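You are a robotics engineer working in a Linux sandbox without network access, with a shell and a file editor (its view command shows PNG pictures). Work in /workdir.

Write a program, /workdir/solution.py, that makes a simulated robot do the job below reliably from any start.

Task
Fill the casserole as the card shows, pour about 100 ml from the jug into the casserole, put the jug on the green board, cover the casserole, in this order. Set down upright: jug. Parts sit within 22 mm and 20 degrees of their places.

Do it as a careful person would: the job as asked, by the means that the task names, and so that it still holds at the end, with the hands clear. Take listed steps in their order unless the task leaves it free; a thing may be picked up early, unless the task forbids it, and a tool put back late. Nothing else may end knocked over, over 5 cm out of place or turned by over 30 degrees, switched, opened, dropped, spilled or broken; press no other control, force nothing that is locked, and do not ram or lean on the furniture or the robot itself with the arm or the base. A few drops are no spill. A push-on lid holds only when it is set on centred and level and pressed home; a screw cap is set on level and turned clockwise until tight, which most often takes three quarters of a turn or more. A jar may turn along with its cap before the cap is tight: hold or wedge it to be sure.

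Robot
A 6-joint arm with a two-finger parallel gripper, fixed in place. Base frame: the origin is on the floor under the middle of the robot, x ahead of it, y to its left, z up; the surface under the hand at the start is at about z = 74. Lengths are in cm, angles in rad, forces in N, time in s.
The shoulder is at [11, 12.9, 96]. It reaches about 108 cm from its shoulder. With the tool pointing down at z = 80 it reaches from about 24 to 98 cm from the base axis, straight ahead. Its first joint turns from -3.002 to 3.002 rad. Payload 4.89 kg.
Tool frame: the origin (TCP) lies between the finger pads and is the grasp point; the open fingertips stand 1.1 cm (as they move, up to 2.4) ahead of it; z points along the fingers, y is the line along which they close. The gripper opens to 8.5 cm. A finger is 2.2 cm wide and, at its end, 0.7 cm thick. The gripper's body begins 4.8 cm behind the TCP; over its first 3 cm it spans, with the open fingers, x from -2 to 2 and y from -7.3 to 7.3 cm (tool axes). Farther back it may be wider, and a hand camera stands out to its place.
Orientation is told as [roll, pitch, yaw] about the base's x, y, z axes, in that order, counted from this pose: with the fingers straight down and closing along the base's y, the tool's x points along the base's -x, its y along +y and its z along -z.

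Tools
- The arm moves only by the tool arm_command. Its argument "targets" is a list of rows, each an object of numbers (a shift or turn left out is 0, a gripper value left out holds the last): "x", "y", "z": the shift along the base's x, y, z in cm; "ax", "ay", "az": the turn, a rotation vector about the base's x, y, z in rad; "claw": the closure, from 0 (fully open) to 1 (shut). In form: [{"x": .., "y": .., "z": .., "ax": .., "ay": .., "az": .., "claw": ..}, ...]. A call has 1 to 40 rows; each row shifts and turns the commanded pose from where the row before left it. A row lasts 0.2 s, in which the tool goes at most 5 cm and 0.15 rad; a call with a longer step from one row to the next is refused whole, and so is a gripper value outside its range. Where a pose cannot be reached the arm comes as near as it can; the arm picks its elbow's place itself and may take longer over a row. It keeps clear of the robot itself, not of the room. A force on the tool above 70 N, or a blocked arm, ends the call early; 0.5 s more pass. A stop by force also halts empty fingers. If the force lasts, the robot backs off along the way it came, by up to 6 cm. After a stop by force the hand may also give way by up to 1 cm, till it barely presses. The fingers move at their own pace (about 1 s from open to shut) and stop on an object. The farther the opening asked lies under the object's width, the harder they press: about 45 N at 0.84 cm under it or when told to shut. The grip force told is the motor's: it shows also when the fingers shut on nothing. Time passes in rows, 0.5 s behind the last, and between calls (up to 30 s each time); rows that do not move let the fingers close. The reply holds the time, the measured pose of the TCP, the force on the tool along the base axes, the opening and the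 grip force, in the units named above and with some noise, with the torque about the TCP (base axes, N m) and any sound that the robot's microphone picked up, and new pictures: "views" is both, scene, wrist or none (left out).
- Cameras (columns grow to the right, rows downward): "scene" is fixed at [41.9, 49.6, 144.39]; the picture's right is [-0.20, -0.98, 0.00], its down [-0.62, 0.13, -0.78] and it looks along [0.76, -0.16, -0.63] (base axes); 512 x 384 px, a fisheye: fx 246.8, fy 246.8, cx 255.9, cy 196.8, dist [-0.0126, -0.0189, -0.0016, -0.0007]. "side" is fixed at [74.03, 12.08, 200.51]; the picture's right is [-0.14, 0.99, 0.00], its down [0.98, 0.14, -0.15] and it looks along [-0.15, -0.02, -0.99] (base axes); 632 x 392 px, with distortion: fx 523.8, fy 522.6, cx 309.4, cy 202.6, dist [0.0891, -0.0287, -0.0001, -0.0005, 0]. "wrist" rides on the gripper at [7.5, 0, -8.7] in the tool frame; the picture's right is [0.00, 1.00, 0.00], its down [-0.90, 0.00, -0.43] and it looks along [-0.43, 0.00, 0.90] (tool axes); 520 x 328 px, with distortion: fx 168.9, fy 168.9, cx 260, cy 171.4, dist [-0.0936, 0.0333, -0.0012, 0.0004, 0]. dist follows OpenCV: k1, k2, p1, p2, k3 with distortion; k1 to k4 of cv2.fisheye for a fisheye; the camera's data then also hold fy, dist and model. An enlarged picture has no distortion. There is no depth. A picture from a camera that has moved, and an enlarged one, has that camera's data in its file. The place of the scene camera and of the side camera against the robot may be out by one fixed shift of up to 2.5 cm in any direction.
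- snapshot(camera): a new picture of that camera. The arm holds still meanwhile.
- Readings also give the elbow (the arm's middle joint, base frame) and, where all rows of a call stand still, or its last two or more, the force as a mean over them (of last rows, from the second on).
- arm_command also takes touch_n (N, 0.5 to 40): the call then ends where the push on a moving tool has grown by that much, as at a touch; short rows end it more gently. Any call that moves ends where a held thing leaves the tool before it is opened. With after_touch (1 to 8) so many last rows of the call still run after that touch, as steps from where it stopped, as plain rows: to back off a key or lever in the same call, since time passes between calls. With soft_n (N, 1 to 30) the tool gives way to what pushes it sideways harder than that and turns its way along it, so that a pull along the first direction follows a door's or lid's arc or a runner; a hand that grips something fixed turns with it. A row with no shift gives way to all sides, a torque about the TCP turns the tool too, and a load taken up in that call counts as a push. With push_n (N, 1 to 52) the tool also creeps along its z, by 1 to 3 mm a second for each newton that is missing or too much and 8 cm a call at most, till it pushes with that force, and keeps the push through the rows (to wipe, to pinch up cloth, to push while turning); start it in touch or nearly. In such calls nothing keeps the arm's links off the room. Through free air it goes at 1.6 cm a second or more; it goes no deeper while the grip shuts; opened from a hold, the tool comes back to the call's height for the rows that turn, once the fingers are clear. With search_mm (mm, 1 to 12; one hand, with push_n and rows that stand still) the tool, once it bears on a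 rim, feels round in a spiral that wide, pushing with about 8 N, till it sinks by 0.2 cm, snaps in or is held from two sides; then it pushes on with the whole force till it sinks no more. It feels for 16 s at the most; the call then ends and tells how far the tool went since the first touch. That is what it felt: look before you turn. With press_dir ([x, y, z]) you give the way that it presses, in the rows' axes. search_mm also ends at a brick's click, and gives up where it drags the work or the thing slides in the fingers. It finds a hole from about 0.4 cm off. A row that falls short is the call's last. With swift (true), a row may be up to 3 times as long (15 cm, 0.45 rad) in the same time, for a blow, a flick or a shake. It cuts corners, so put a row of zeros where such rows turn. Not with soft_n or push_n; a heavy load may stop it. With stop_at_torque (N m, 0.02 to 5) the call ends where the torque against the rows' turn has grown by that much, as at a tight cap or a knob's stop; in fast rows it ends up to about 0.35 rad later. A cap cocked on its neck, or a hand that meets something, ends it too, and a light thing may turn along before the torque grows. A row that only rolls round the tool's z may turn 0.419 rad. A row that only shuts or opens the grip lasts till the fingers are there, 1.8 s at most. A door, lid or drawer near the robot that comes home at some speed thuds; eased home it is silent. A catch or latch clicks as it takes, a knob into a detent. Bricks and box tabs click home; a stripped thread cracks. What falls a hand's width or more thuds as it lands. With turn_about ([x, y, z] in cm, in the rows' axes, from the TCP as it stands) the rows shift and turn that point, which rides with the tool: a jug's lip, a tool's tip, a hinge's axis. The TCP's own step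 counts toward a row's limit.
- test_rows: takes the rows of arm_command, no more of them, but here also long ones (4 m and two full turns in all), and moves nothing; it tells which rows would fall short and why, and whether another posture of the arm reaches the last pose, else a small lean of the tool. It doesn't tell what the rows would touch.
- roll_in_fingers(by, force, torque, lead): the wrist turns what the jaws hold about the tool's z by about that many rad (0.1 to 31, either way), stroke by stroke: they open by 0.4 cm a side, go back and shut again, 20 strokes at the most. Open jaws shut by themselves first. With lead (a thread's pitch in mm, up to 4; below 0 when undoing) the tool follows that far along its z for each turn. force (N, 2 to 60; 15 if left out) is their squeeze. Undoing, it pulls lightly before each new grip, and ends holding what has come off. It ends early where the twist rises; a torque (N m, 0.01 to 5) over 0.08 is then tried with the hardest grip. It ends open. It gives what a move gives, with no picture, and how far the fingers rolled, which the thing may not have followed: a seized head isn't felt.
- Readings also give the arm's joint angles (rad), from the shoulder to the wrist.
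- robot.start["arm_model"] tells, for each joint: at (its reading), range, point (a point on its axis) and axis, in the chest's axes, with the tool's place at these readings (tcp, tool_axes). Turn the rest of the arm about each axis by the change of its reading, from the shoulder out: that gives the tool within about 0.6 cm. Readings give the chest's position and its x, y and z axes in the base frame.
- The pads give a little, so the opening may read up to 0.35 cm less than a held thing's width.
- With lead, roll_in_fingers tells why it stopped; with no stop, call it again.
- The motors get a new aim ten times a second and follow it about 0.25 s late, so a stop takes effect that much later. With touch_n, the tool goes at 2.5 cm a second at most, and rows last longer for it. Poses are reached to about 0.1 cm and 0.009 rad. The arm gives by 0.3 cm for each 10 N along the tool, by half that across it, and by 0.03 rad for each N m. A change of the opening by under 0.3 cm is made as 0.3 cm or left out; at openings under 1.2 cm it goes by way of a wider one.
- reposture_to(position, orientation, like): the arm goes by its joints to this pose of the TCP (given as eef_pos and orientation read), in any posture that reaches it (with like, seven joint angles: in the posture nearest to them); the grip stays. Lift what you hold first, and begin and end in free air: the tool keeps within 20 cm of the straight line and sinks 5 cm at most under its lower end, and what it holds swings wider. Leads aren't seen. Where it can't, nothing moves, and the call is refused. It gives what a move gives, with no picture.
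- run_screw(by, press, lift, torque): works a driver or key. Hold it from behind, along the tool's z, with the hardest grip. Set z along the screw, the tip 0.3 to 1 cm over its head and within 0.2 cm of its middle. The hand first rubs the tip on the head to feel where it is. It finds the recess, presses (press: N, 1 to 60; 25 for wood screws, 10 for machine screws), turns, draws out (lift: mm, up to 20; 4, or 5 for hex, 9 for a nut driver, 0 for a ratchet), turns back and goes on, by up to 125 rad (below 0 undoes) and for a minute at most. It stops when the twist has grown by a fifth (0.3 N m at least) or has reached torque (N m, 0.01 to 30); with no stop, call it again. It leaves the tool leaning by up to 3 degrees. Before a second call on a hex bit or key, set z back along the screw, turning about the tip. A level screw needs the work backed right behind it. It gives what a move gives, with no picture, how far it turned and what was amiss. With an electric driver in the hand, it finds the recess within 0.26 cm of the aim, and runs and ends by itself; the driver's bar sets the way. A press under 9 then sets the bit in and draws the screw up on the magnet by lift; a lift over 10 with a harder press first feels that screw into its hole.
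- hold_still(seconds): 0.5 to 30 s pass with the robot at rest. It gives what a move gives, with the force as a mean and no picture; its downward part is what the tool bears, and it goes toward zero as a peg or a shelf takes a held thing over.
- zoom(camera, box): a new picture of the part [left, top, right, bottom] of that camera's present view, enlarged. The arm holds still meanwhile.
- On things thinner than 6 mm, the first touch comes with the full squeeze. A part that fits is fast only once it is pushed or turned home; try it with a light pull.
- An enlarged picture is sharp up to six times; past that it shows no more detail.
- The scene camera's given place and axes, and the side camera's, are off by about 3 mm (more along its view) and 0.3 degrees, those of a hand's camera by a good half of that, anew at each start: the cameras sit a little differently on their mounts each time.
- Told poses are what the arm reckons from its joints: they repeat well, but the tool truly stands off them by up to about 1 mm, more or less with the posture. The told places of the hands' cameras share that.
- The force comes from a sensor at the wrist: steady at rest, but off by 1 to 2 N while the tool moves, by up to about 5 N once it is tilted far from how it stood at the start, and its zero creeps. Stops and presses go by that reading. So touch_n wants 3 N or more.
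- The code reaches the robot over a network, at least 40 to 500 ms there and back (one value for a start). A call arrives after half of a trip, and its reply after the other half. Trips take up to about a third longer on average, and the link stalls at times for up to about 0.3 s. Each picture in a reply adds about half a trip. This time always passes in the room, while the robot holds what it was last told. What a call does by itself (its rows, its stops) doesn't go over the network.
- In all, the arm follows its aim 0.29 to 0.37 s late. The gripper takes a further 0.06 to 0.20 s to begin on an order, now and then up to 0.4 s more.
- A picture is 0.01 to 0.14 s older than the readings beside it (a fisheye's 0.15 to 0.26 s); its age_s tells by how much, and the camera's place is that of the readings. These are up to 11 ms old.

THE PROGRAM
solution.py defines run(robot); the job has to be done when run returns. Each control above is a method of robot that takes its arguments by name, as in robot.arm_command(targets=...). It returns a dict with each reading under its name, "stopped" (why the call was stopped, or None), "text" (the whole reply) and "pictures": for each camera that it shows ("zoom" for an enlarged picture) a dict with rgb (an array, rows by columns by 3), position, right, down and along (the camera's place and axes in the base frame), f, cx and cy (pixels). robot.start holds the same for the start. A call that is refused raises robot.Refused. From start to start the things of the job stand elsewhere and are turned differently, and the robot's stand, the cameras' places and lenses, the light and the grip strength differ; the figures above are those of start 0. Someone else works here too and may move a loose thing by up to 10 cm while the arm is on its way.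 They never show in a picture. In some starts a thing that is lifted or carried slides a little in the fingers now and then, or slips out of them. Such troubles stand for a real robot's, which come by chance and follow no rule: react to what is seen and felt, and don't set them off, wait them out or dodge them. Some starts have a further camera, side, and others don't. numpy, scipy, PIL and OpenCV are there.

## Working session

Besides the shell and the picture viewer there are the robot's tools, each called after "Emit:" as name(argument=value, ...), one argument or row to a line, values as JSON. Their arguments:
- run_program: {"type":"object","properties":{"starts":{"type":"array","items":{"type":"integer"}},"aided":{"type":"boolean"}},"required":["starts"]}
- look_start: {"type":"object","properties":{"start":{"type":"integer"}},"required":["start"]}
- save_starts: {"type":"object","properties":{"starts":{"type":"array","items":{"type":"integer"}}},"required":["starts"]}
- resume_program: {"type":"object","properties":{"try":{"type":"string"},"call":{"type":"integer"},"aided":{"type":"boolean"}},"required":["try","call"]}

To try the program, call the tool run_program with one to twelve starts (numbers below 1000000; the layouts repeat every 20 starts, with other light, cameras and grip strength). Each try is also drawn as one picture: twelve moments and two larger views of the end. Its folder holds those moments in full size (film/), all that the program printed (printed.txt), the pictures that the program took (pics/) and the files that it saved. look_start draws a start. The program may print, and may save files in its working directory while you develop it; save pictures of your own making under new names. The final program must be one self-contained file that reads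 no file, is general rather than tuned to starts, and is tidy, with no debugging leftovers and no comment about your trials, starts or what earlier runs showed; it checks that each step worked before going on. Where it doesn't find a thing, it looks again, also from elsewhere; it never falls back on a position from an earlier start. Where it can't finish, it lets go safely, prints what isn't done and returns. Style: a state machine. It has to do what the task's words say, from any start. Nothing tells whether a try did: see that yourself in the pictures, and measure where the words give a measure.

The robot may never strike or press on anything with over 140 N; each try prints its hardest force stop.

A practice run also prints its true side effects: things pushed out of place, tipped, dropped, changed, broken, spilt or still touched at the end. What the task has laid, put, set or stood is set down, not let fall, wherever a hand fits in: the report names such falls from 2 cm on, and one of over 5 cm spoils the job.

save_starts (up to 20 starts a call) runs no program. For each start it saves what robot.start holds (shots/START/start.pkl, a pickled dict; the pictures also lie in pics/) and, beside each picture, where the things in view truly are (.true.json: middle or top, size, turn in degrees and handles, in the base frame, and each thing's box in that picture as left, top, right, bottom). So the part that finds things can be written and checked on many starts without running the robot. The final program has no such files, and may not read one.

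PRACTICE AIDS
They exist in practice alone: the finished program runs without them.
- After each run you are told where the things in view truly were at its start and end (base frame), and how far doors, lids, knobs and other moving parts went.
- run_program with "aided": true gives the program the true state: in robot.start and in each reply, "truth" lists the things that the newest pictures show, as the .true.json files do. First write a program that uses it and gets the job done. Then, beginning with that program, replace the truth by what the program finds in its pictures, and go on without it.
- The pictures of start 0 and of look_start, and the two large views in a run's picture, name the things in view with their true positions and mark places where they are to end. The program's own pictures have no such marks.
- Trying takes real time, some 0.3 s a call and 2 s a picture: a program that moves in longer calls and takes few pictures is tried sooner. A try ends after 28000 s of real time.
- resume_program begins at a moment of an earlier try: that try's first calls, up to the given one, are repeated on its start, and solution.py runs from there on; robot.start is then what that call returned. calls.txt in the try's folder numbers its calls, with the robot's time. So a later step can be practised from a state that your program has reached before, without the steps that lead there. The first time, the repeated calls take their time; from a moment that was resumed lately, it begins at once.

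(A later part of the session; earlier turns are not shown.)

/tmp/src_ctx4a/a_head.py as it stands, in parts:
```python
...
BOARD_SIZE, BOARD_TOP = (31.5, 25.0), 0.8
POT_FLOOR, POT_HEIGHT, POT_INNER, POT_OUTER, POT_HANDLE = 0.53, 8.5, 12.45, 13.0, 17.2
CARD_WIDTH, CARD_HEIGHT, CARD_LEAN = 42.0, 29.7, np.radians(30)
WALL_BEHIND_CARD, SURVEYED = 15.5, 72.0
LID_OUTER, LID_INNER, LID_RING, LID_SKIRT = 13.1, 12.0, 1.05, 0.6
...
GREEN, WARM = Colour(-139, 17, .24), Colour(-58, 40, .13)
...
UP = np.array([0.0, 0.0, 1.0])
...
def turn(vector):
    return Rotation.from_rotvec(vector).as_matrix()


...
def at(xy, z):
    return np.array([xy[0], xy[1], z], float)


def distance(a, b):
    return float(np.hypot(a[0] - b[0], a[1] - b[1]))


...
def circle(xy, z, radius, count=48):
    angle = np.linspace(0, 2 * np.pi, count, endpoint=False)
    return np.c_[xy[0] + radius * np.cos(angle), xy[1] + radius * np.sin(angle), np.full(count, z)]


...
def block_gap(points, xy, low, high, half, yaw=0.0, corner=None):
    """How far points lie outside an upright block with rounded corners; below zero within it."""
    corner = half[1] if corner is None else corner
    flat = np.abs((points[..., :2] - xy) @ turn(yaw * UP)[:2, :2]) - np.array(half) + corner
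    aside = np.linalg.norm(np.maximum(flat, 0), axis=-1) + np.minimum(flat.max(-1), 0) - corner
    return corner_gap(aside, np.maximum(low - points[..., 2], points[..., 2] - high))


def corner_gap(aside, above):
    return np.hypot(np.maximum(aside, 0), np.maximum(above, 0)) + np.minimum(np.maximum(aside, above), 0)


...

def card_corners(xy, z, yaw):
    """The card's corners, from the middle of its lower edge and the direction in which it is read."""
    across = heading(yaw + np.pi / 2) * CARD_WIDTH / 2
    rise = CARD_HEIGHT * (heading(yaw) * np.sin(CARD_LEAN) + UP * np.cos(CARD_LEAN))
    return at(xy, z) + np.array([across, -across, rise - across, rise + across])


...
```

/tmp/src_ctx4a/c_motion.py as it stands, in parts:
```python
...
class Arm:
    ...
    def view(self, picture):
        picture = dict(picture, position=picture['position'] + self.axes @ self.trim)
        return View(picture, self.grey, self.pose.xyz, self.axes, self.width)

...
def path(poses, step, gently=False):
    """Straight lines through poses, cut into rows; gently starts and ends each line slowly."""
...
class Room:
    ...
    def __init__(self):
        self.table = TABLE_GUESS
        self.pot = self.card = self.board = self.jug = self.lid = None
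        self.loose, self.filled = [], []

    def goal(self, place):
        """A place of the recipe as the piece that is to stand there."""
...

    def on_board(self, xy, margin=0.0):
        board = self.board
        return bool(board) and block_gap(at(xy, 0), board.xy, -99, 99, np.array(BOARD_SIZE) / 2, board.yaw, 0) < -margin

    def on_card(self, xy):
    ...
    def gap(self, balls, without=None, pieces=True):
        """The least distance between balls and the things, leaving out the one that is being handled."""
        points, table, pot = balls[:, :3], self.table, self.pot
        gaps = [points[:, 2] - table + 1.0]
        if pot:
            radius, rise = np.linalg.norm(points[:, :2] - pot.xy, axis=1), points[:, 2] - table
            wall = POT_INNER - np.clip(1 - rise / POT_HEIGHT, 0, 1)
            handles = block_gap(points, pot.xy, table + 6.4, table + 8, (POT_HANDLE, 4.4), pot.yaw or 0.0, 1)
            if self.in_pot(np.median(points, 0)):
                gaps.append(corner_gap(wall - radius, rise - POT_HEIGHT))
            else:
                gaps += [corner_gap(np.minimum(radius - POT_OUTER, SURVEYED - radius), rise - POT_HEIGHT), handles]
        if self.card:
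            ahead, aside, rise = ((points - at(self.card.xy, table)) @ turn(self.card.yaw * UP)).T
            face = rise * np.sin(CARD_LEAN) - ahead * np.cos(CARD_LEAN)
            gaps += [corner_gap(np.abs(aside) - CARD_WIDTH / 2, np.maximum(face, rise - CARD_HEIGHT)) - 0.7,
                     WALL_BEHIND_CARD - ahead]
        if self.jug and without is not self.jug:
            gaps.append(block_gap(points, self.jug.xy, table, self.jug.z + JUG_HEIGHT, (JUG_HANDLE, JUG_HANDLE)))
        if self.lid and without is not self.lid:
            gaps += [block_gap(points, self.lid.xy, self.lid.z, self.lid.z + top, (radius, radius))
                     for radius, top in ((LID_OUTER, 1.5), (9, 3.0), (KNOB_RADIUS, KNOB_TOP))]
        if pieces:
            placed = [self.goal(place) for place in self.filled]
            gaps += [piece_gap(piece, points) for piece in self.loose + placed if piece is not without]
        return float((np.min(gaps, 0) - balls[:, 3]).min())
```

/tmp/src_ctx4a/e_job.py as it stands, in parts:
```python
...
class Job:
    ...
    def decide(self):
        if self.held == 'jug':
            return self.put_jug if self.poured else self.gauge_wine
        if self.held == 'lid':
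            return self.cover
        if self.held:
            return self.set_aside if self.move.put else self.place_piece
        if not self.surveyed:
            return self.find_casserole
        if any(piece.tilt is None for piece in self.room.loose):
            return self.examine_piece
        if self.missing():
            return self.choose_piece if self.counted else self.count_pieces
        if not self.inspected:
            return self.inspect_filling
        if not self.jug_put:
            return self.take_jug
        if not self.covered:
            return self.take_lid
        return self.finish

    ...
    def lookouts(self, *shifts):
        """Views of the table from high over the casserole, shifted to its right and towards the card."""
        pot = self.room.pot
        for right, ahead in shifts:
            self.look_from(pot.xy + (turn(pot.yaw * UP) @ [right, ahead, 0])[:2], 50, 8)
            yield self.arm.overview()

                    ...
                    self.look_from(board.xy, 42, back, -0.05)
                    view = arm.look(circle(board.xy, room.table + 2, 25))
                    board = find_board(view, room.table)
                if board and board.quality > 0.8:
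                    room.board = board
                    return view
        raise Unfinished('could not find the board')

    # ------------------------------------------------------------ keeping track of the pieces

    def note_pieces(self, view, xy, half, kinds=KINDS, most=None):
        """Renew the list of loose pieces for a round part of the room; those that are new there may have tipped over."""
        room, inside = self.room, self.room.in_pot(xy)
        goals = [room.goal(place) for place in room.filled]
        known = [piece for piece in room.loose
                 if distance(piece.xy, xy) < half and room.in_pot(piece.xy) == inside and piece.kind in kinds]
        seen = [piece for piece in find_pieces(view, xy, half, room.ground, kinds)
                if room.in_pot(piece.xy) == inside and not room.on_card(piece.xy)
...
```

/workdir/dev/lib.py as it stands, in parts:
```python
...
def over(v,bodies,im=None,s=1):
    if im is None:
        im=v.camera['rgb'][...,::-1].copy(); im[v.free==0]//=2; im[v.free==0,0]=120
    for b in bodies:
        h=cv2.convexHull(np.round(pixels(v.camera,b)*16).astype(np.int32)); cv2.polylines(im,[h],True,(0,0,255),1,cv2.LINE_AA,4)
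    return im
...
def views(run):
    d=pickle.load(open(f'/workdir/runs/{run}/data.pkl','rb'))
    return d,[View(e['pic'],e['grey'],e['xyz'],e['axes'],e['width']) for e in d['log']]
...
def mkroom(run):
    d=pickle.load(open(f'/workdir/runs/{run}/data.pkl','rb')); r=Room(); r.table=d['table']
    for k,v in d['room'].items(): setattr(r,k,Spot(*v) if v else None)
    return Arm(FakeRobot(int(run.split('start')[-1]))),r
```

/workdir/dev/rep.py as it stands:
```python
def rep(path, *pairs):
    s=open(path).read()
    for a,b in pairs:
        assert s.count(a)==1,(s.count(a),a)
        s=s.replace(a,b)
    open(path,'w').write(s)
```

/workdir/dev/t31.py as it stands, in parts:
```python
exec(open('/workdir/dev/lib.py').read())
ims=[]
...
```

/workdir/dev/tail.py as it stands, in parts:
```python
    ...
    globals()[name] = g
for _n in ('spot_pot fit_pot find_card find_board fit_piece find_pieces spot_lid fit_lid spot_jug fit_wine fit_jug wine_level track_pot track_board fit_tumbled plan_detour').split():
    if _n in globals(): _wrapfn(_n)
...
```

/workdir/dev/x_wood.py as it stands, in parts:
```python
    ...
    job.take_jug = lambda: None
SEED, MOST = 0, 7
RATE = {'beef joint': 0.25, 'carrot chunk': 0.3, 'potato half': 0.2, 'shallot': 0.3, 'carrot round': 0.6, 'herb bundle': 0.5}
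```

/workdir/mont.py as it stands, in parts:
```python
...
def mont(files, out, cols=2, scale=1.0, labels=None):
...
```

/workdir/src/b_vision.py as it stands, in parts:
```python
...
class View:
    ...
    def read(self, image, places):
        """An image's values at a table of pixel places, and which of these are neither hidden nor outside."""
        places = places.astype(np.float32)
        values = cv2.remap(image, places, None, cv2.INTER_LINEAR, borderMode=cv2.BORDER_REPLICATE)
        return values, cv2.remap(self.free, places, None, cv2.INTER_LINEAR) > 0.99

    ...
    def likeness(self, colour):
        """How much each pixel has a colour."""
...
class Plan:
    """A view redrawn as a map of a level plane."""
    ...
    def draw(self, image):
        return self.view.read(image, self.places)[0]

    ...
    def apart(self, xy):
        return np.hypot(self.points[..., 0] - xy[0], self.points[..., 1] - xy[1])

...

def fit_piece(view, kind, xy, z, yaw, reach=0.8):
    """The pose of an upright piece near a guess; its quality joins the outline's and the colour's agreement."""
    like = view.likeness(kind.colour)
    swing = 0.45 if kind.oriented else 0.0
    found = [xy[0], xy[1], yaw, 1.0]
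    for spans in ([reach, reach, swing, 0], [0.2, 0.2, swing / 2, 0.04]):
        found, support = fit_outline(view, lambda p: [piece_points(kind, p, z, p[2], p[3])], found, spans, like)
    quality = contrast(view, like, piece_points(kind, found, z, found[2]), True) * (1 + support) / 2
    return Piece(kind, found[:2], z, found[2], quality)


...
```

View /workdir/v/a.png

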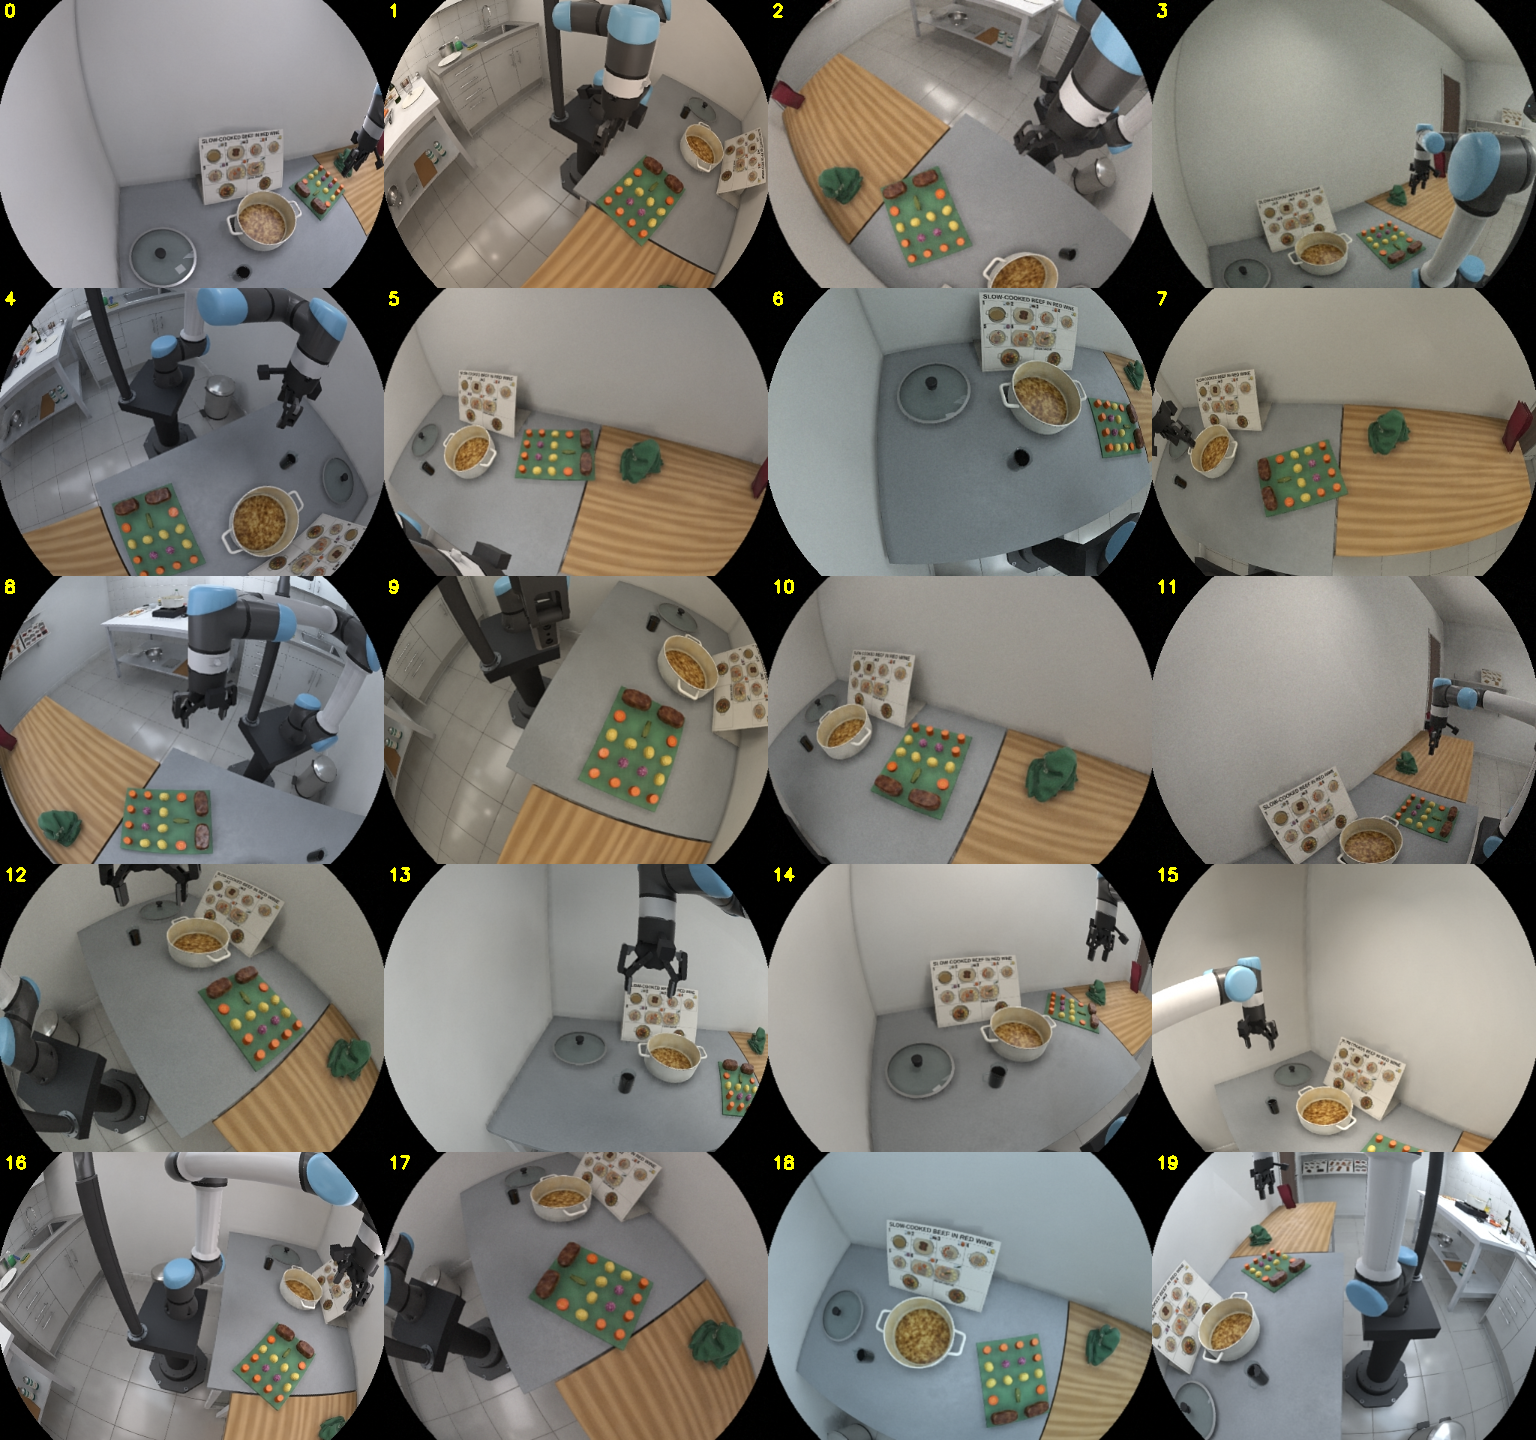

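```bash
cd /workdir && cat > /tmp/e.py <<'E'
import sys; sys.path.insert(0,'/workdir/dev')
from rep import rep
rep('/workdir/src/a_head.py',("WALL_BEHIND_CARD, SURVEYED = 15.5, 72.0","WALL_BEHIND_CARD, WORKSPACE = 15.5, 72.0"))
rep('/workdir/src/b_vision.py',('''def fit_piece(view''','''def find_clutter(view, pot, board):
    """Large things beyond the board that are coloured neither like the table nor like wood, as (xy, radius)."""
    plan = Plan(view, view.eye, pot.z, 50, 0.5)
    odd = plan.seen & (np.linalg.norm(plan.colour[..., :2], axis=2) > 0.2) & (plan.draw(view.likeness(WARM)) < 0.1)
    odd &= (plan.apart(pot.xy) > WORKSPACE - 10) & (board_gap(board, plan.points) > 3)
    odd = cv2.morphologyEx(odd.astype(np.uint8), cv2.MORPH_OPEN, np.ones((11, 11), np.uint8))
    discs = map(cv2.minEnclosingCircle, cv2.findContours(odd, cv2.RETR_EXTERNAL, cv2.CHAIN_APPROX_SIMPLE)[0])
    return [(plan.points[0, 0, :2] + np.array(centre) * plan.step, radius * plan.step) for centre, radius in discs]


def fit_piece(view'''))
rep('/workdir/src/a_head.py',('''def card_corners(''','''def board_gap(board, points):
    """How far points lie beside the board; below zero over it."""
    return block_gap(points, board.xy, -np.inf, np.inf, np.array(BOARD_SIZE) / 2, board.yaw, 0)


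def card_corners('''))
rep('/workdir/src/c_motion.py',
('''        self.loose, self.filled = [], []
''','''        self.loose, self.filled = [], []
        self.clutter = None
'''),
('''    def on_board(self, xy, margin=0.0):
        board = self.board
        return bool(board) and block_gap(at(xy, 0), board.xy, -99, 99, np.array(BOARD_SIZE) / 2, board.yaw, 0) < -margin
''','''    def on_board(self, xy):
        return bool(self.board) and board_gap(self.board, at(xy, 0)) < 0

    def uncharted(self, xy):
        """Whether the hand would have to leave the workspace for a place, with no knowledge yet of what stands there."""
        return self.clutter is None and distance(xy, self.pot.xy) > WORKSPACE - 12 and not self.on_board(xy)
'''),
('''                gaps += [corner_gap(np.minimum(radius - POT_OUTER, SURVEYED - radius), rise - POT_HEIGHT), handles]
''','''                gaps += [corner_gap(radius - POT_OUTER, rise - POT_HEIGHT), handles]
            if self.clutter is None:
                gaps.append(corner_gap(WORKSPACE - radius, rise - POT_HEIGHT))
        gaps += [block_gap(points, xy, table, table + POT_HEIGHT, (size, size)) for xy, size in self.clutter or ()]
'''))
rep('/workdir/src/e_job.py',
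('''        if any(piece.tilt is None for piece in self.room.loose):
''','''        if any(self.room.uncharted(piece.xy) for piece in self.room.loose):
            return self.survey_beyond
        if any(piece.tilt is None for piece in self.room.loose):
'''),
('''    # ------------------------------------------------------------ keeping track of the pieces
''','''    def survey_beyond(self):
        """Find out what stands beyond the workspace, before the hand goes there for a piece."""
        room = self.room
        room.clutter = [disc for view in self.lookouts((70, 8), (85, 0)) for disc in find_clutter(view, room.pot, room.board)]
        return self.decide

    # ------------------------------------------------------------ keeping track of the pieces
'''))
E
python /tmp/e.py; grep -n "on_board(" src/*.py dev/x_*.py; cat > /tmp/a.py <<'E'
exec(open('dev/lib.py').read())
ims=[];lab=[]
for run in ['033_start60','033_start62','033_start68','033_start76','033_start74','032_start76']:
    d,vs=views(run); arm,room=mkroom(run); n=0
    for i,(e,v) in enumerate(zip(d['log'],vs)):
        if e['by']=='lookouts':
            c=find_clutter(v,room.pot,room.board)
            rel=(at(v.eye[:2]-room.pot.xy,0)@turn(room.pot.yaw*UP))[:2]
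            print(run,i,rel,[((at(xy-room.pot.xy,0)@turn(room.pot.yaw*UP))[:2],round(r,1)) for xy,r in c])
            if rel[0]>15 and n<2:
                n+=1; ims.append(over(v,[circle(xy,74,r) for xy,r in c])); lab.append(run+' %d'%i)
mont(ims,'v/a.png',3,1,labels=lab)
E
python /tmp/a.py
```

```text
src/c_motion.py:187:    def on_board(self, xy):
src/c_motion.py:192:        return self.clutter is None and distance(xy, self.pot.xy) > WORKSPACE - 12 and not self.on_board(xy)
src/c_motion.py:211:            return self.table + BOARD_TOP * self.on_board(xy)
src/d_plan.py:125:            cost += 0.5 * max(2 - space, 0) + 0.05 * abs(yaw - take.yaw) + 9 * (not room.on_board(end.xyz[:2]))
dev/x_wood.py:14:            spots.extend(p[:2] for p in pl.points[m] if not room.on_board(p[:2], -3) and arm.reaches(Pose(at(p, 78), arm.azimuth(p), 0.1)))
033_start60 7 [ 1.96 -8.02] []
033_start60 49 [ 20.79 -26.05] []
033_start60 50 [ 56.4  -15.97] [(array([83.21, 23.49]), 15.1)]
033_start60 54 [  2.95 -32.52] []
033_start60 55 [-17.45 -16.71] []
033_start60 69 [ 20.81 -26.03] []
033_start60 70 [ 56.35 -15.97] [(array([83.16, 23.48]), 15.1)]
033_start60 74 [  3.   -32.65] []
033_start60 75 [-17.37 -16.74] []
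033_start62 7 [ 1.1  -8.07] []
033_start62 26 [ 20.34 -25.93] []
033_start62 27 [ 55.11 -18.65] [(array([82.61, 15.73]), 9.2)]
033_start62 28 [  1.6  -32.82] []
033_start62 29 [-18.29 -17.21] []
033_start62 34 [ 20.39 -25.94] []
033_start62 35 [ 55.08 -18.6 ] [(array([82.58, 15.78]), 9.2)]
033_start62 36 [  1.64 -33.03] []
033_start62 37 [-18.33 -17.18] []
033_start68 7 [ 0.76 -8.27] []
033_start68 23 [ 19.92 -25.92] []
033_start68 24 [ 52.88 -20.87] [(array([75.48, 18.02]), 9.3)]
033_start68 25 [  1.   -33.18] []
033_start68 26 [-18.62 -17.55] []
033_start68 31 [ 19.92 -25.91] []
033_start68 32 [ 52.87 -20.87] [(array([75.46, 18.02]), 9.3)]
033_start68 33 [  1.08 -33.27] []
033_start68 34 [-18.68 -17.53] []
033_start76 7 [ 3.02 -7.49] []
033_start76 8 [ 25.03 -16.05] [(array([74.31, 13.85]), 4.4)]
033_start76 24 [ 22.63 -26.07] []
033_start76 25 [ 57.43 -16.56] [(array([83.29, 18.25]), 14.7)]
033_start76 26 [  4.38 -31.73] []
033_start76 27 [-16.68 -16.11] []
033_start76 32 [ 22.66 -26.03] []
033_start76 33 [ 57.43 -16.54] [(array([83.53, 18.01]), 14.7)]
033_start76 34 [  4.34 -31.81] []
033_start76 35 [-16.75 -16.14] []
033_start74 7 [ 1.89 -7.8 ] []
033_start74 54 [ 20.62 -26.06] []
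033_start74 55 [ 56.46 -15.91] [(array([82.62, 23.03]), 15.0)]
033_start74 90 [ 20.59 -25.99] []
033_start74 91 [ 56.54 -15.91] [(array([82.7 , 23.03]), 15.0)]
033_start74 125 [ 20.57 -25.9 ] []
033_start74 126 [ 56.62 -16.03] [(array([82.52, 23.14]), 15.0)]
033_start74 130 [  2.92 -32.64] []
033_start74 131 [-17.39 -16.62] []
033_start74 136 [ 20.54 -25.94] []
033_start74 137 [ 56.65 -15.93] [(array([82.56, 22.99]), 15.2)]
033_start74 141 [  2.98 -32.6 ] []
033_start74 142 [-17.44 -16.74] []
032_start76 7 [ 2.99 -7.57] []
032_start76 8 [ 25.1  -16.05] [(array([74.37, 13.84]), 4.4)]
032_start76 45 [ 22.67 -26.08] []
032_start76 46 [ 57.47 -16.53] [(array([83.57, 18.02]), 14.7)]
032_start76 50 [  4.42 -31.75] []
032_start76 51 [-16.73 -16.04] []
032_start76 62 [ 22.56 -25.99] []
032_start76 63 [ 57.42 -16.76] [(array([83.28, 18.04]), 14.7)]
032_start76 64 [  4.38 -31.57] []
032_start76 65 [-16.66 -16.08] []
```

View /workdir/v/a.png

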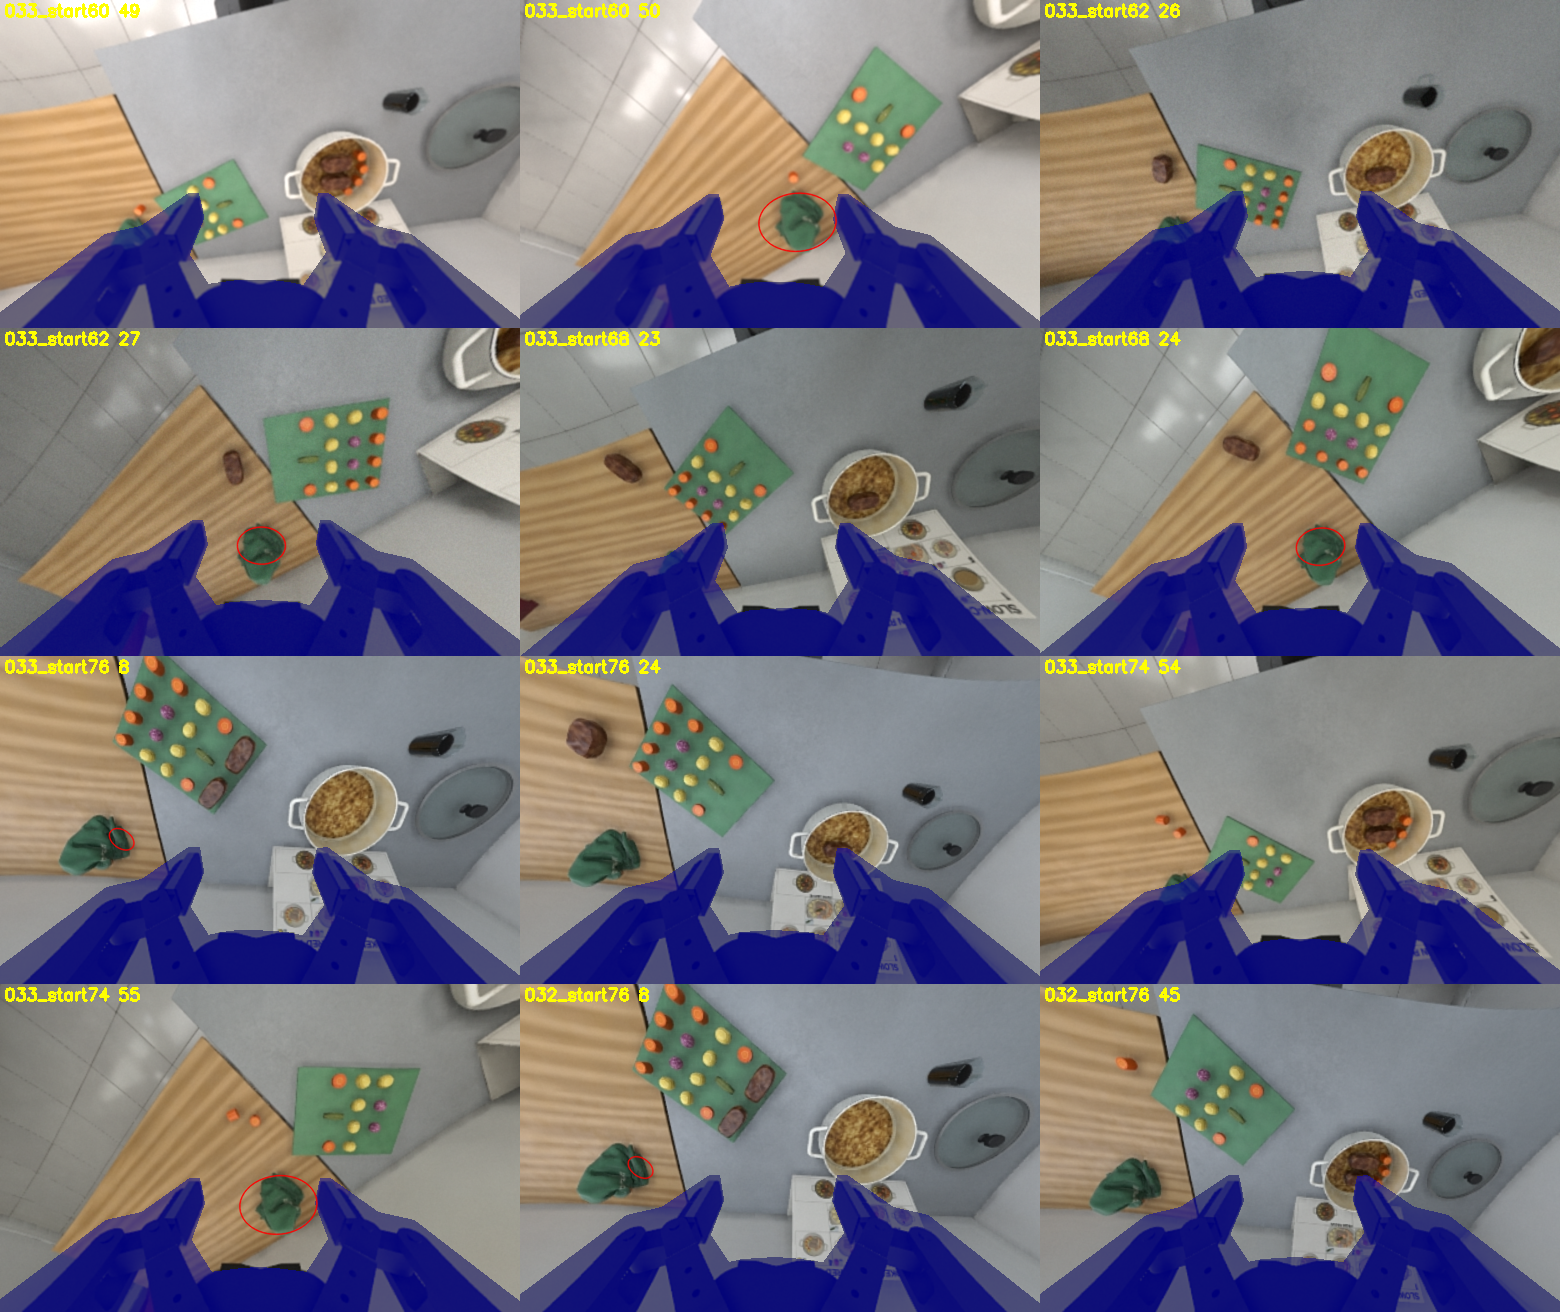

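```bash
cd /workdir && cat > /tmp/e.py <<'E'
import sys; sys.path.insert(0,'/workdir/dev')
from rep import rep
rep('/workdir/src/a_head.py',("WALL_BEHIND_CARD, WORKSPACE = 15.5, 72.0","WALL_BEHIND_CARD, WORKSPACE, CLUTTER_HEIGHT = 15.5, 72.0, 12.0"))
rep('/workdir/src/b_vision.py',("plan = Plan(view, view.eye, pot.z, 50, 0.5)","plan = Plan(view, view.eye, pot.z + CLUTTER_HEIGHT / 4, 60, 0.5)"),
("(board_gap(board, plan.points) > 3)","(board_gap(board, plan.points) > 1.5)"))
rep('/workdir/src/c_motion.py',("table, table + POT_HEIGHT, (size, size)) for xy, size in self.clutter or ()]","table, table + CLUTTER_HEIGHT, (size, size)) for xy, size in self.clutter or ()]"))
rep('/workdir/src/e_job.py',("room.clutter = [disc for view in self.lookouts((70, 8), (85, 0)) for disc in find_clutter(view, room.pot, room.board)]","room.clutter = find_clutter(next(self.lookouts((WORKSPACE + 5, 8))), room.pot, room.board)"))
rep('/workdir/dev/x_wood.py',("not room.on_board(p[:2], -3)","board_gap(room.board, p) > 3"),("SEED, MOST = 0, 7","SEED, MOST = 0, 6"),("'potato half': 0.2","'potato half': 0.35"),("'carrot chunk': 0.3","'carrot chunk': 0.2"))
rep('/workdir/dev/tail.py',("fit_tumbled plan_detour","fit_tumbled plan_detour find_clutter"))
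E
python /tmp/e.py; ./mk.sh dev/x_wood.py
```

```text
1960 solution.py
```

Emit:
run_program(
  starts=[60,62,68,74,76,67],
  aided=true,
)

```text
start 60: the program ran to its end; ended at 1030 s after 505 calls; force stops 0; side effects: none; picture: runs/034_start60/film.png
truly, at the start (base frame, cm): casserole middle [69.1, 12.6, 78.3], turned -93.0 degrees; seared beef joint middle [66.6, -20.4, 76.7], turned 19.0 degrees; seared beef joint middle [79.1, -16.9, 76.7], turned 13.0 degrees; carrot chunk middle [70.8, -46.9, 76.2], turned 73.0 degrees; carrot chunk middle [76.9, -45.2, 76.2], turned 19.0 degrees; carrot chunk middle [83.1, -43.5, 76.2], turned 159.0 degrees; carrot chunk middle [89.2, -41.8, 76.2], turned 68.0 degrees; carrot chunk middle [69.1, -40.9, 76.2], turned 61.0 degrees; potato half middle [67.4, -34.8, 76.0], turned 107.0 degrees; potato half middle [73.5, -33.1, 76.0], turned -163.0 degrees; potato half middle [79.7, -31.4, 76.0], turned 131.0 degrees; potato half middle [85.9, -29.6, 76.0], turned 52.0 degrees; potato half middle [87.6, -35.7, 76.0], turned 122.0 degrees; peeled shallot middle [75.2, -39.1, 76.4], turned 22.0 degrees; peeled shallot middle [81.4, -37.4, 76.4], turned 103.0 degrees; carrot round middle [65.6, -28.3, 75.4], turned 129.0 degrees
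truly, at the end (base frame, cm): casserole middle [69.1, 12.6, 78.3], turned -93.0 degrees; seared beef joint middle [65.9, 12.7, 76.4], turned 87.0 degrees; seared beef joint middle [72.6, 12.4, 76.4], turned 87.0 degrees; carrot chunk middle [65.2, 20.5, 75.9], turned 45.0 degrees; carrot chunk middle [69.6, 21.5, 75.9], turned -24.0 degrees; carrot chunk middle [76.9, 16.7, 75.9], turned -144.0 degrees; carrot chunk middle [74.1, 20.1, 75.9], turned -25.0 degrees; carrot chunk middle [61.7, 17.5, 75.9], turned 62.0 degrees; potato half middle [69.0, 3.5, 75.8], turned 91.0 degrees; potato half middle [73.4, 4.8, 75.8], turned 118.0 degrees; potato half middle [64.4, 4.9, 75.8], turned -131.0 degrees; potato half middle [76.6, 7.9, 75.8], turned -33.0 degrees; potato half middle [61.2, 8.5, 75.8], turned -155.0 degrees; peeled shallot middle [60.2, 13.0, 76.2], turned 47.0 degrees; peeled shallot middle [78.0, 12.3, 76.2], turned 128.0 degrees; carrot round middle [66.1, 15.0, 78.9], turned 146.0 degrees
wood spots 111
drop carrot chunk [ 71. -58.  82.]
168 again: the arm did not get there (forced)
drop potato half [ 69. -61.  81.]
299 again: the arm did not get there (forced)
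drop potato half [ 60. -54.  86.]
365 again: the arm did not get there (forced)
427 again: the arm did not get there (stopped in row 6: the held thing left the tool; the commanded pose is now the measured one)
drop potato half [ 62. -56.  85.]
655 again: the arm did not get there (forced)
drop potato half [ 59. -55.  82.]
759 again: the arm did not get there (forced)
drop potato half [ 62. -52.  81.]
794 again: the arm did not get there (forced)
959 again: the arm did not get there (stopped in row 5: the held thing left the tool; the commanded pose is now the measured one)
982 again: the arm did not get there (stopped in row 5: the held thing left the tool; the commanded pose is now the measured one)

start 62: the program ran to its end; ended at 931 s after 412 calls; force stops 0; side effects: none; picture: runs/034_start62/film.png
truly, at the start (base frame, cm): casserole middle [66.0, -45.1, 78.3], turned -134.0 degrees; seared beef joint middle [23.8, -88.5, 76.7], turned 110.0 degrees; seared beef joint middle [20.1, -76.0, 76.7], turned 104.0 degrees; carrot chunk middle [50.3, -83.9, 76.2], turned 163.0 degrees; carrot chunk middle [48.5, -77.7, 76.2], turned 110.0 degrees; carrot chunk middle [46.7, -71.6, 76.2], turned -110.0 degrees; carrot chunk middle [44.8, -65.5, 76.2], turned 159.0 degrees; carrot chunk middle [44.2, -85.7, 76.2], turned 152.0 degrees; potato half middle [38.2, -87.4, 76.0], turned -162.0 degrees; potato half middle [36.4, -81.3, 76.0], turned -72.0 degrees; potato half middle [34.6, -75.2, 76.0], turned -138.0 degrees; potato half middle [32.8, -69.0, 76.0], turned 142.0 degrees; potato half middle [38.8, -67.2, 76.0], turned -147.0 degrees; peeled shallot middle [42.4, -79.5, 76.4], turned 113.0 degrees; peeled shallot middle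 [40.6, -73.4, 76.4], turned -166.0 degrees; carrot round middle [31.8, -89.3, 75.4], turned -140.0 degrees
truly, at the end (base frame, cm): casserole middle [66.0, -45.1, 78.3], turned -134.0 degrees; seared beef joint middle [63.6, -42.8, 76.4], turned 45.0 degrees; seared beef joint middle [68.5, -47.4, 76.4], turned 46.0 degrees; carrot chunk middle [63.7, -36.6, 75.9], turned -60.0 degrees; carrot chunk middle [74.5, -47.3, 75.9], turned 157.0 degrees; carrot chunk middle [74.4, -42.8, 75.9], turned -35.0 degrees; carrot chunk middle [72.4, -38.7, 75.9], turned 84.0 degrees; carrot chunk middle [68.2, -36.4, 75.9], turned 113.0 degrees; potato half middle [63.9, -53.7, 75.8], turned -103.0 degrees; potato half middle [68.4, -53.6, 75.8], turned -74.0 degrees; potato half middle [60.0, -51.7, 75.8], turned -132.0 degrees; potato half middle [57.2, -47.7, 75.8], turned -166.0 degrees; potato half middle [57.3, -43.0, 75.8], turned -25.0 degrees; peeled shallot middle [72.2, -51.2, 76.2], turned 134.0 degrees; peeled shallot middle [59.6, -38.9, 76.2], turned -147.0 degrees; carrot round middle [65.4, -41.3, 78.9], turned -116.0 degrees
wood spots 91
drop beef joint [  3. -84.  81.]
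59 again: the arm did not get there (forced)
drop beef joint [  3. -84.  83.]
159 again: the arm did not get there (forced)
drop potato half [ 13. -91.  82.]
455 again: the arm did not get there (forced)
drop carrot round [  6. -87.  87.]
682 again: the arm did not get there (forced)
drop carrot round [ 13. -91.  88.]
725 again: the arm did not get there (forced)
drop herb bundle [  8. -87.  83.]
880 again: the arm did not get there (forced)

start 68: the program ran to its end; ended at 1137 s after 564 calls; force stops 0; side effects: none; picture: runs/034_start68/film.png
truly, at the start (base frame, cm): casserole middle [62.4, -50.6, 78.3], turned -137.0 degrees; seared beef joint middle [21.1, -53.9, 76.7], turned -15.0 degrees; seared beef joint middle [33.5, -57.9, 76.7], turned -20.0 degrees; carrot chunk middle [10.0, -78.4, 76.2], turned 39.0 degrees; carrot chunk middle [16.0, -80.4, 76.2], turned -14.0 degrees; carrot chunk middle [22.1, -82.3, 76.2], turned 125.0 degrees; carrot chunk middle [28.2, -84.3, 76.2], turned 35.0 degrees; carrot chunk middle [11.9, -72.4, 76.2], turned 28.0 degrees; potato half middle [13.8, -66.4, 76.0], turned 73.0 degrees; potato half middle [19.9, -68.4, 76.0], turned 164.0 degrees; potato half middle [26.0, -70.3, 76.0], turned 98.0 degrees; potato half middle [32.1, -72.3, 76.0], turned 18.0 degrees; potato half middle [30.2, -78.3, 76.0], turned 89.0 degrees; peeled shallot middle [18.0, -74.4, 76.4], turned -11.0 degrees; peeled shallot middle [24.1, -76.3, 76.4], turned 69.0 degrees; carrot round middle [15.9, -60.0, 75.4], turned 96.0 degrees
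truly, at the end (base frame, cm): casserole middle [62.4, -50.6, 78.3], turned -137.0 degrees; seared beef joint middle [64.6, -53.1, 76.4], turned 42.0 degrees; seared beef joint middle [60.0, -48.3, 76.4], turned 44.0 degrees; carrot chunk middle [60.4, -41.9, 75.9], turned 154.0 degrees; carrot chunk middle [68.9, -44.5, 75.9], turned -69.0 degrees; carrot chunk middle [70.9, -48.7, 75.9], turned -142.0 degrees; carrot chunk middle [70.8, -53.2, 75.9], turned 94.0 degrees; carrot chunk middle [65.0, -42.1, 75.9], turned 5.0 degrees; potato half middle [53.7, -47.9, 75.8], turned 160.0 degrees; potato half middle [59.8, -59.1, 75.8], turned 73.0 degrees; potato half middle [64.3, -59.4, 75.8], turned 98.0 degrees; potato half middle [53.6, -52.8, 75.8], turned -168.0 degrees; potato half middle [55.8, -56.9, 75.8], turned 39.0 degrees; peeled shallot middle [68.4, -57.1, 76.2], turned 23.0 degrees; peeled shallot middle [56.2, -44.0, 76.2], turned 172.0 degrees; carrot round middle [61.8, -46.7, 78.9], turned 118.0 degrees
wood spots 74
drop beef joint [ -2. -80.  81.]
54 again: the arm did not get there (forced)
drop carrot chunk [ -6. -81.  87.]
263 again: the arm did not get there (forced)
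373 again: the arm did not get there (stopped in row 5: the held thing left the tool; the commanded pose is now the measured one)
drop potato half [ -4. -81.  81.]
536 again: the arm did not get there (forced)
drop potato half [ -5. -81.  87.]
606 again: the arm did not get there (forced)
drop potato half [ -1. -84.  87.]
655 again: the arm did not get there (forced)
drop potato half [ -4. -83.  84.]
721 again: the arm did not get there (forced)
936 again: the arm did not get there (stopped in row 6: the held thing left the tool; the commanded pose is now the measured one)

start 74: the program ran to its end; ended at 404 s after 208 calls; force stops 0; side effects: none; picture: runs/034_start74/film.png
truly, at the start (base frame, cm): casserole middle [68.7, 12.0, 78.3], turned -92.0 degrees; seared beef joint middle [73.1, -45.7, 76.7], turned 139.0 degrees; seared beef joint middle [63.7, -36.7, 76.7], turned 134.0 degrees; carrot chunk middle [93.8, -28.6, 76.2], turned -167.0 degrees; carrot chunk middle [89.2, -24.1, 76.2], turned 140.0 degrees; carrot chunk middle [84.5, -19.7, 76.2], turned -81.0 degrees; carrot chunk middle [79.9, -15.3, 76.2], turned -171.0 degrees; carrot chunk middle [89.4, -33.1, 76.2], turned -178.0 degrees; potato half middle [85.1, -37.7, 76.0], turned -133.0 degrees; potato half middle [80.4, -33.2, 76.0], turned -42.0 degrees; potato half middle [75.8, -28.8, 76.0], turned -108.0 degrees; potato half middle [71.2, -24.4, 76.0], turned 172.0 degrees; potato half middle [75.6, -19.8, 76.0], turned -117.0 degrees; peeled shallot middle [84.8, -28.7, 76.4], turned 143.0 degrees; peeled shallot middle [80.2, -24.3, 76.4], turned -137.0 degrees; carrot round middle [80.4, -42.5, 75.4], turned -110.0 degrees
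truly, at the end (base frame, cm): casserole middle [68.7, 12.0, 78.3], turned -92.0 degrees; seared beef joint middle [72.2, 12.1, 76.4], turned 87.0 degrees; seared beef joint middle [65.5, 12.0, 76.4], turned 89.0 degrees; carrot chunk middle [69.1, 20.7, 75.9], turned -61.0 degrees; carrot chunk middle [57.7, -54.3, 75.4], turned 138.0 degrees; carrot chunk middle [76.5, 16.1, 75.9], turned -39.0 degrees; carrot chunk middle [73.5, 19.4, 75.9], turned -101.0 degrees; carrot chunk middle [59.8, -52.3, 75.4], turned -179.0 degrees; potato half middle [85.1, -37.7, 76.0], turned -133.0 degrees; potato half middle [80.4, -33.2, 76.0], turned -42.0 degrees; potato half middle [75.8, -28.8, 76.0], turned -108.0 degrees; potato half middle [71.2, -24.4, 76.0], turned 172.0 degrees; potato half middle [75.6, -19.8, 76.0], turned -117.0 degrees; peeled shallot middle [84.8, -28.7, 76.4], turned 143.0 degrees; peeled shallot middle [80.2, -24.3, 76.4], turned -137.0 degrees; carrot round middle [80.4, -42.5, 75.4], turned -110.0 degrees
wood spots 111
drop carrot chunk [ 60. -52.  80.]
115 again: the arm did not get there (forced)
drop carrot chunk [ 58. -54.  81.]
159 again: the arm did not get there (forced)
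Stopped: could not find the carrot chunk for place 6. Not done: filling the casserole, pouring the wine, putting the jug on the board, covering the casserole.

start 76: the program ran to its end; ended at 271 s after 144 calls; force stops 0; side effects: none; picture: runs/034_start76/film.png
truly, at the start (base frame, cm): casserole middle [69.3, 27.5, 78.3], turned -89.0 degrees; seared beef joint middle [55.7, -2.9, 76.7], turned -34.0 degrees; seared beef joint middle [66.1, -10.8, 76.7], turned -39.0 degrees; carrot chunk middle [37.1, -22.4, 76.2], turned 20.0 degrees; carrot chunk middle [42.2, -26.2, 76.2], turned -34.0 degrees; carrot chunk middle [47.3, -30.1, 76.2], turned 106.0 degrees; carrot chunk middle [52.4, -33.9, 76.2], turned 16.0 degrees; carrot chunk middle [40.9, -17.3, 76.2], turned 8.0 degrees; potato half middle [44.7, -12.3, 76.0], turned 54.0 degrees; potato half middle [49.8, -16.2, 76.0], turned 144.0 degrees; potato half middle [54.9, -20.0, 76.0], turned 79.0 degrees; potato half middle [60.0, -23.9, 76.0], turned -1.0 degrees; potato half middle [56.2, -28.9, 76.0], turned 70.0 degrees; peeled shallot middle [46.0, -21.2, 76.4], turned -31.0 degrees; peeled shallot middle [51.1, -25.1, 76.4], turned 50.0 degrees; carrot round middle [48.7, -7.0, 75.4], turned 76.0 degrees
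truly, at the end (base frame, cm): casserole middle [69.3, 27.5, 78.3], turned -89.0 degrees; seared beef joint middle [72.7, 27.6, 76.4], turned -89.0 degrees; seared beef joint middle [43.0, -45.0, 75.9], turned -34.0 degrees; carrot chunk middle [37.1, -22.4, 76.2], turned 20.0 degrees; carrot chunk middle [42.2, -26.2, 76.2], turned -34.0 degrees; carrot chunk middle [47.3, -30.1, 76.2], turned 106.0 degrees; carrot chunk middle [52.4, -33.9, 76.2], turned 16.0 degrees; carrot chunk middle [40.9, -17.3, 76.2], turned 8.0 degrees; potato half middle [44.7, -12.3, 76.0], turned 54.0 degrees; potato half middle [49.8, -16.2, 76.0], turned 144.0 degrees; potato half middle [54.9, -20.0, 76.0], turned 79.0 degrees; potato half middle [60.0, -23.9, 76.0], turned -1.0 degrees; potato half middle [56.2, -28.9, 76.0], turned 70.0 degrees; peeled shallot middle [46.0, -21.2, 76.4], turned -31.0 degrees; peeled shallot middle [51.1, -25.1, 76.4], turned 50.0 degrees; carrot round middle [48.7, -7.0, 75.4], turned 76.0 degrees
wood spots 114
drop beef joint [ 46. -48.  85.]
56 again: the arm did not get there (forced)
drop beef joint [ 42. -40.  83.]
147 again: the arm did not get there (forced)
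175 again: the fingers closed on no beef joint
241 again: the arm did not get there (stopped in row 5: the held thing left the tool; the commanded pose is now the measured one)
Stopped: could not find the beef joint for place 2. Not done: filling the casserole, pouring the wine, putting the jug on the board, covering the casserole.

start 67: the program ran to its end; ended at 904 s after 406 calls; force stops 0; side effects: none; picture: runs/034_start67/film.png
truly, at the start (base frame, cm): casserole middle [69.7, 15.0, 78.3], turned -88.0 degrees; seared beef joint middle [52.6, -20.9, 76.7], turned 25.0 degrees; seared beef joint middle [64.7, -16.0, 76.7], turned 20.0 degrees; carrot chunk middle [59.8, -46.8, 76.2], turned 79.0 degrees; carrot chunk middle [65.7, -44.4, 76.2], turned 26.0 degrees; carrot chunk middle [71.6, -42.0, 76.2], turned 165.0 degrees; carrot chunk middle [77.6, -39.6, 76.2], turned 75.0 degrees; carrot chunk middle [57.4, -40.9, 76.2], turned 67.0 degrees; potato half middle [55.0, -35.1, 76.0], turned 113.0 degrees; potato half middle [61.0, -32.7, 76.0], turned -156.0 degrees; potato half middle [66.9, -30.3, 76.0], turned 138.0 degrees; potato half middle [72.8, -27.9, 76.0], turned 58.0 degrees; potato half middle [75.2, -33.7, 76.0], turned 129.0 degrees; peeled shallot middle [63.3, -38.5, 76.4], turned 29.0 degrees; peeled shallot middle [69.3, -36.1, 76.4], turned 109.0 degrees; carrot round middle [52.5, -28.9, 75.4], turned 135.0 degrees
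truly, at the end (base frame, cm): casserole middle [69.7, 15.0, 78.3], turned -88.0 degrees; seared beef joint middle [66.4, 14.8, 76.4], turned 93.0 degrees; seared beef joint middle [73.1, 15.1, 76.4], turned 92.0 degrees; carrot chunk middle [65.0, 22.7, 75.9], turned 62.0 degrees; carrot chunk middle [69.3, 24.0, 75.9], turned -25.0 degrees; carrot chunk middle [73.8, 22.9, 75.9], turned -90.0 degrees; carrot chunk middle [77.2, 19.8, 75.9], turned 137.0 degrees; carrot chunk middle [61.7, 19.2, 75.9], turned 79.0 degrees; potato half middle [62.1, 10.0, 75.8], turned -150.0 degrees; potato half middle [70.3, 6.0, 75.8], turned -89.0 degrees; potato half middle [65.6, 7.0, 75.8], turned -117.0 degrees; potato half middle [74.6, 7.7, 75.8], turned -55.0 degrees; potato half middle [77.5, 10.9, 75.8], turned 151.0 degrees; peeled shallot middle [60.8, 14.6, 76.2], turned 65.0 degrees; peeled shallot middle [78.5, 15.4, 76.2], turned 141.0 degrees; carrot round middle [66.3, 17.2, 78.9], turned 164.0 degrees
wood spots 124
drop beef joint [ 58. -58.  83.]
88 again: the arm did not get there (forced)
drop carrot chunk [ 63. -58.  86.]
222 again: the arm did not get there (forced)
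drop potato half [ 61. -58.  80.]
418 again: the arm did not get there (forced)
drop potato half [ 58. -58.  83.]
458 again: the arm did not get there (forced)
drop potato half [ 63. -61.  85.]
531 again: the arm did not get there (forced)
drop potato half [ 52. -59.  88.]
575 again: the arm did not get there (forced)
```

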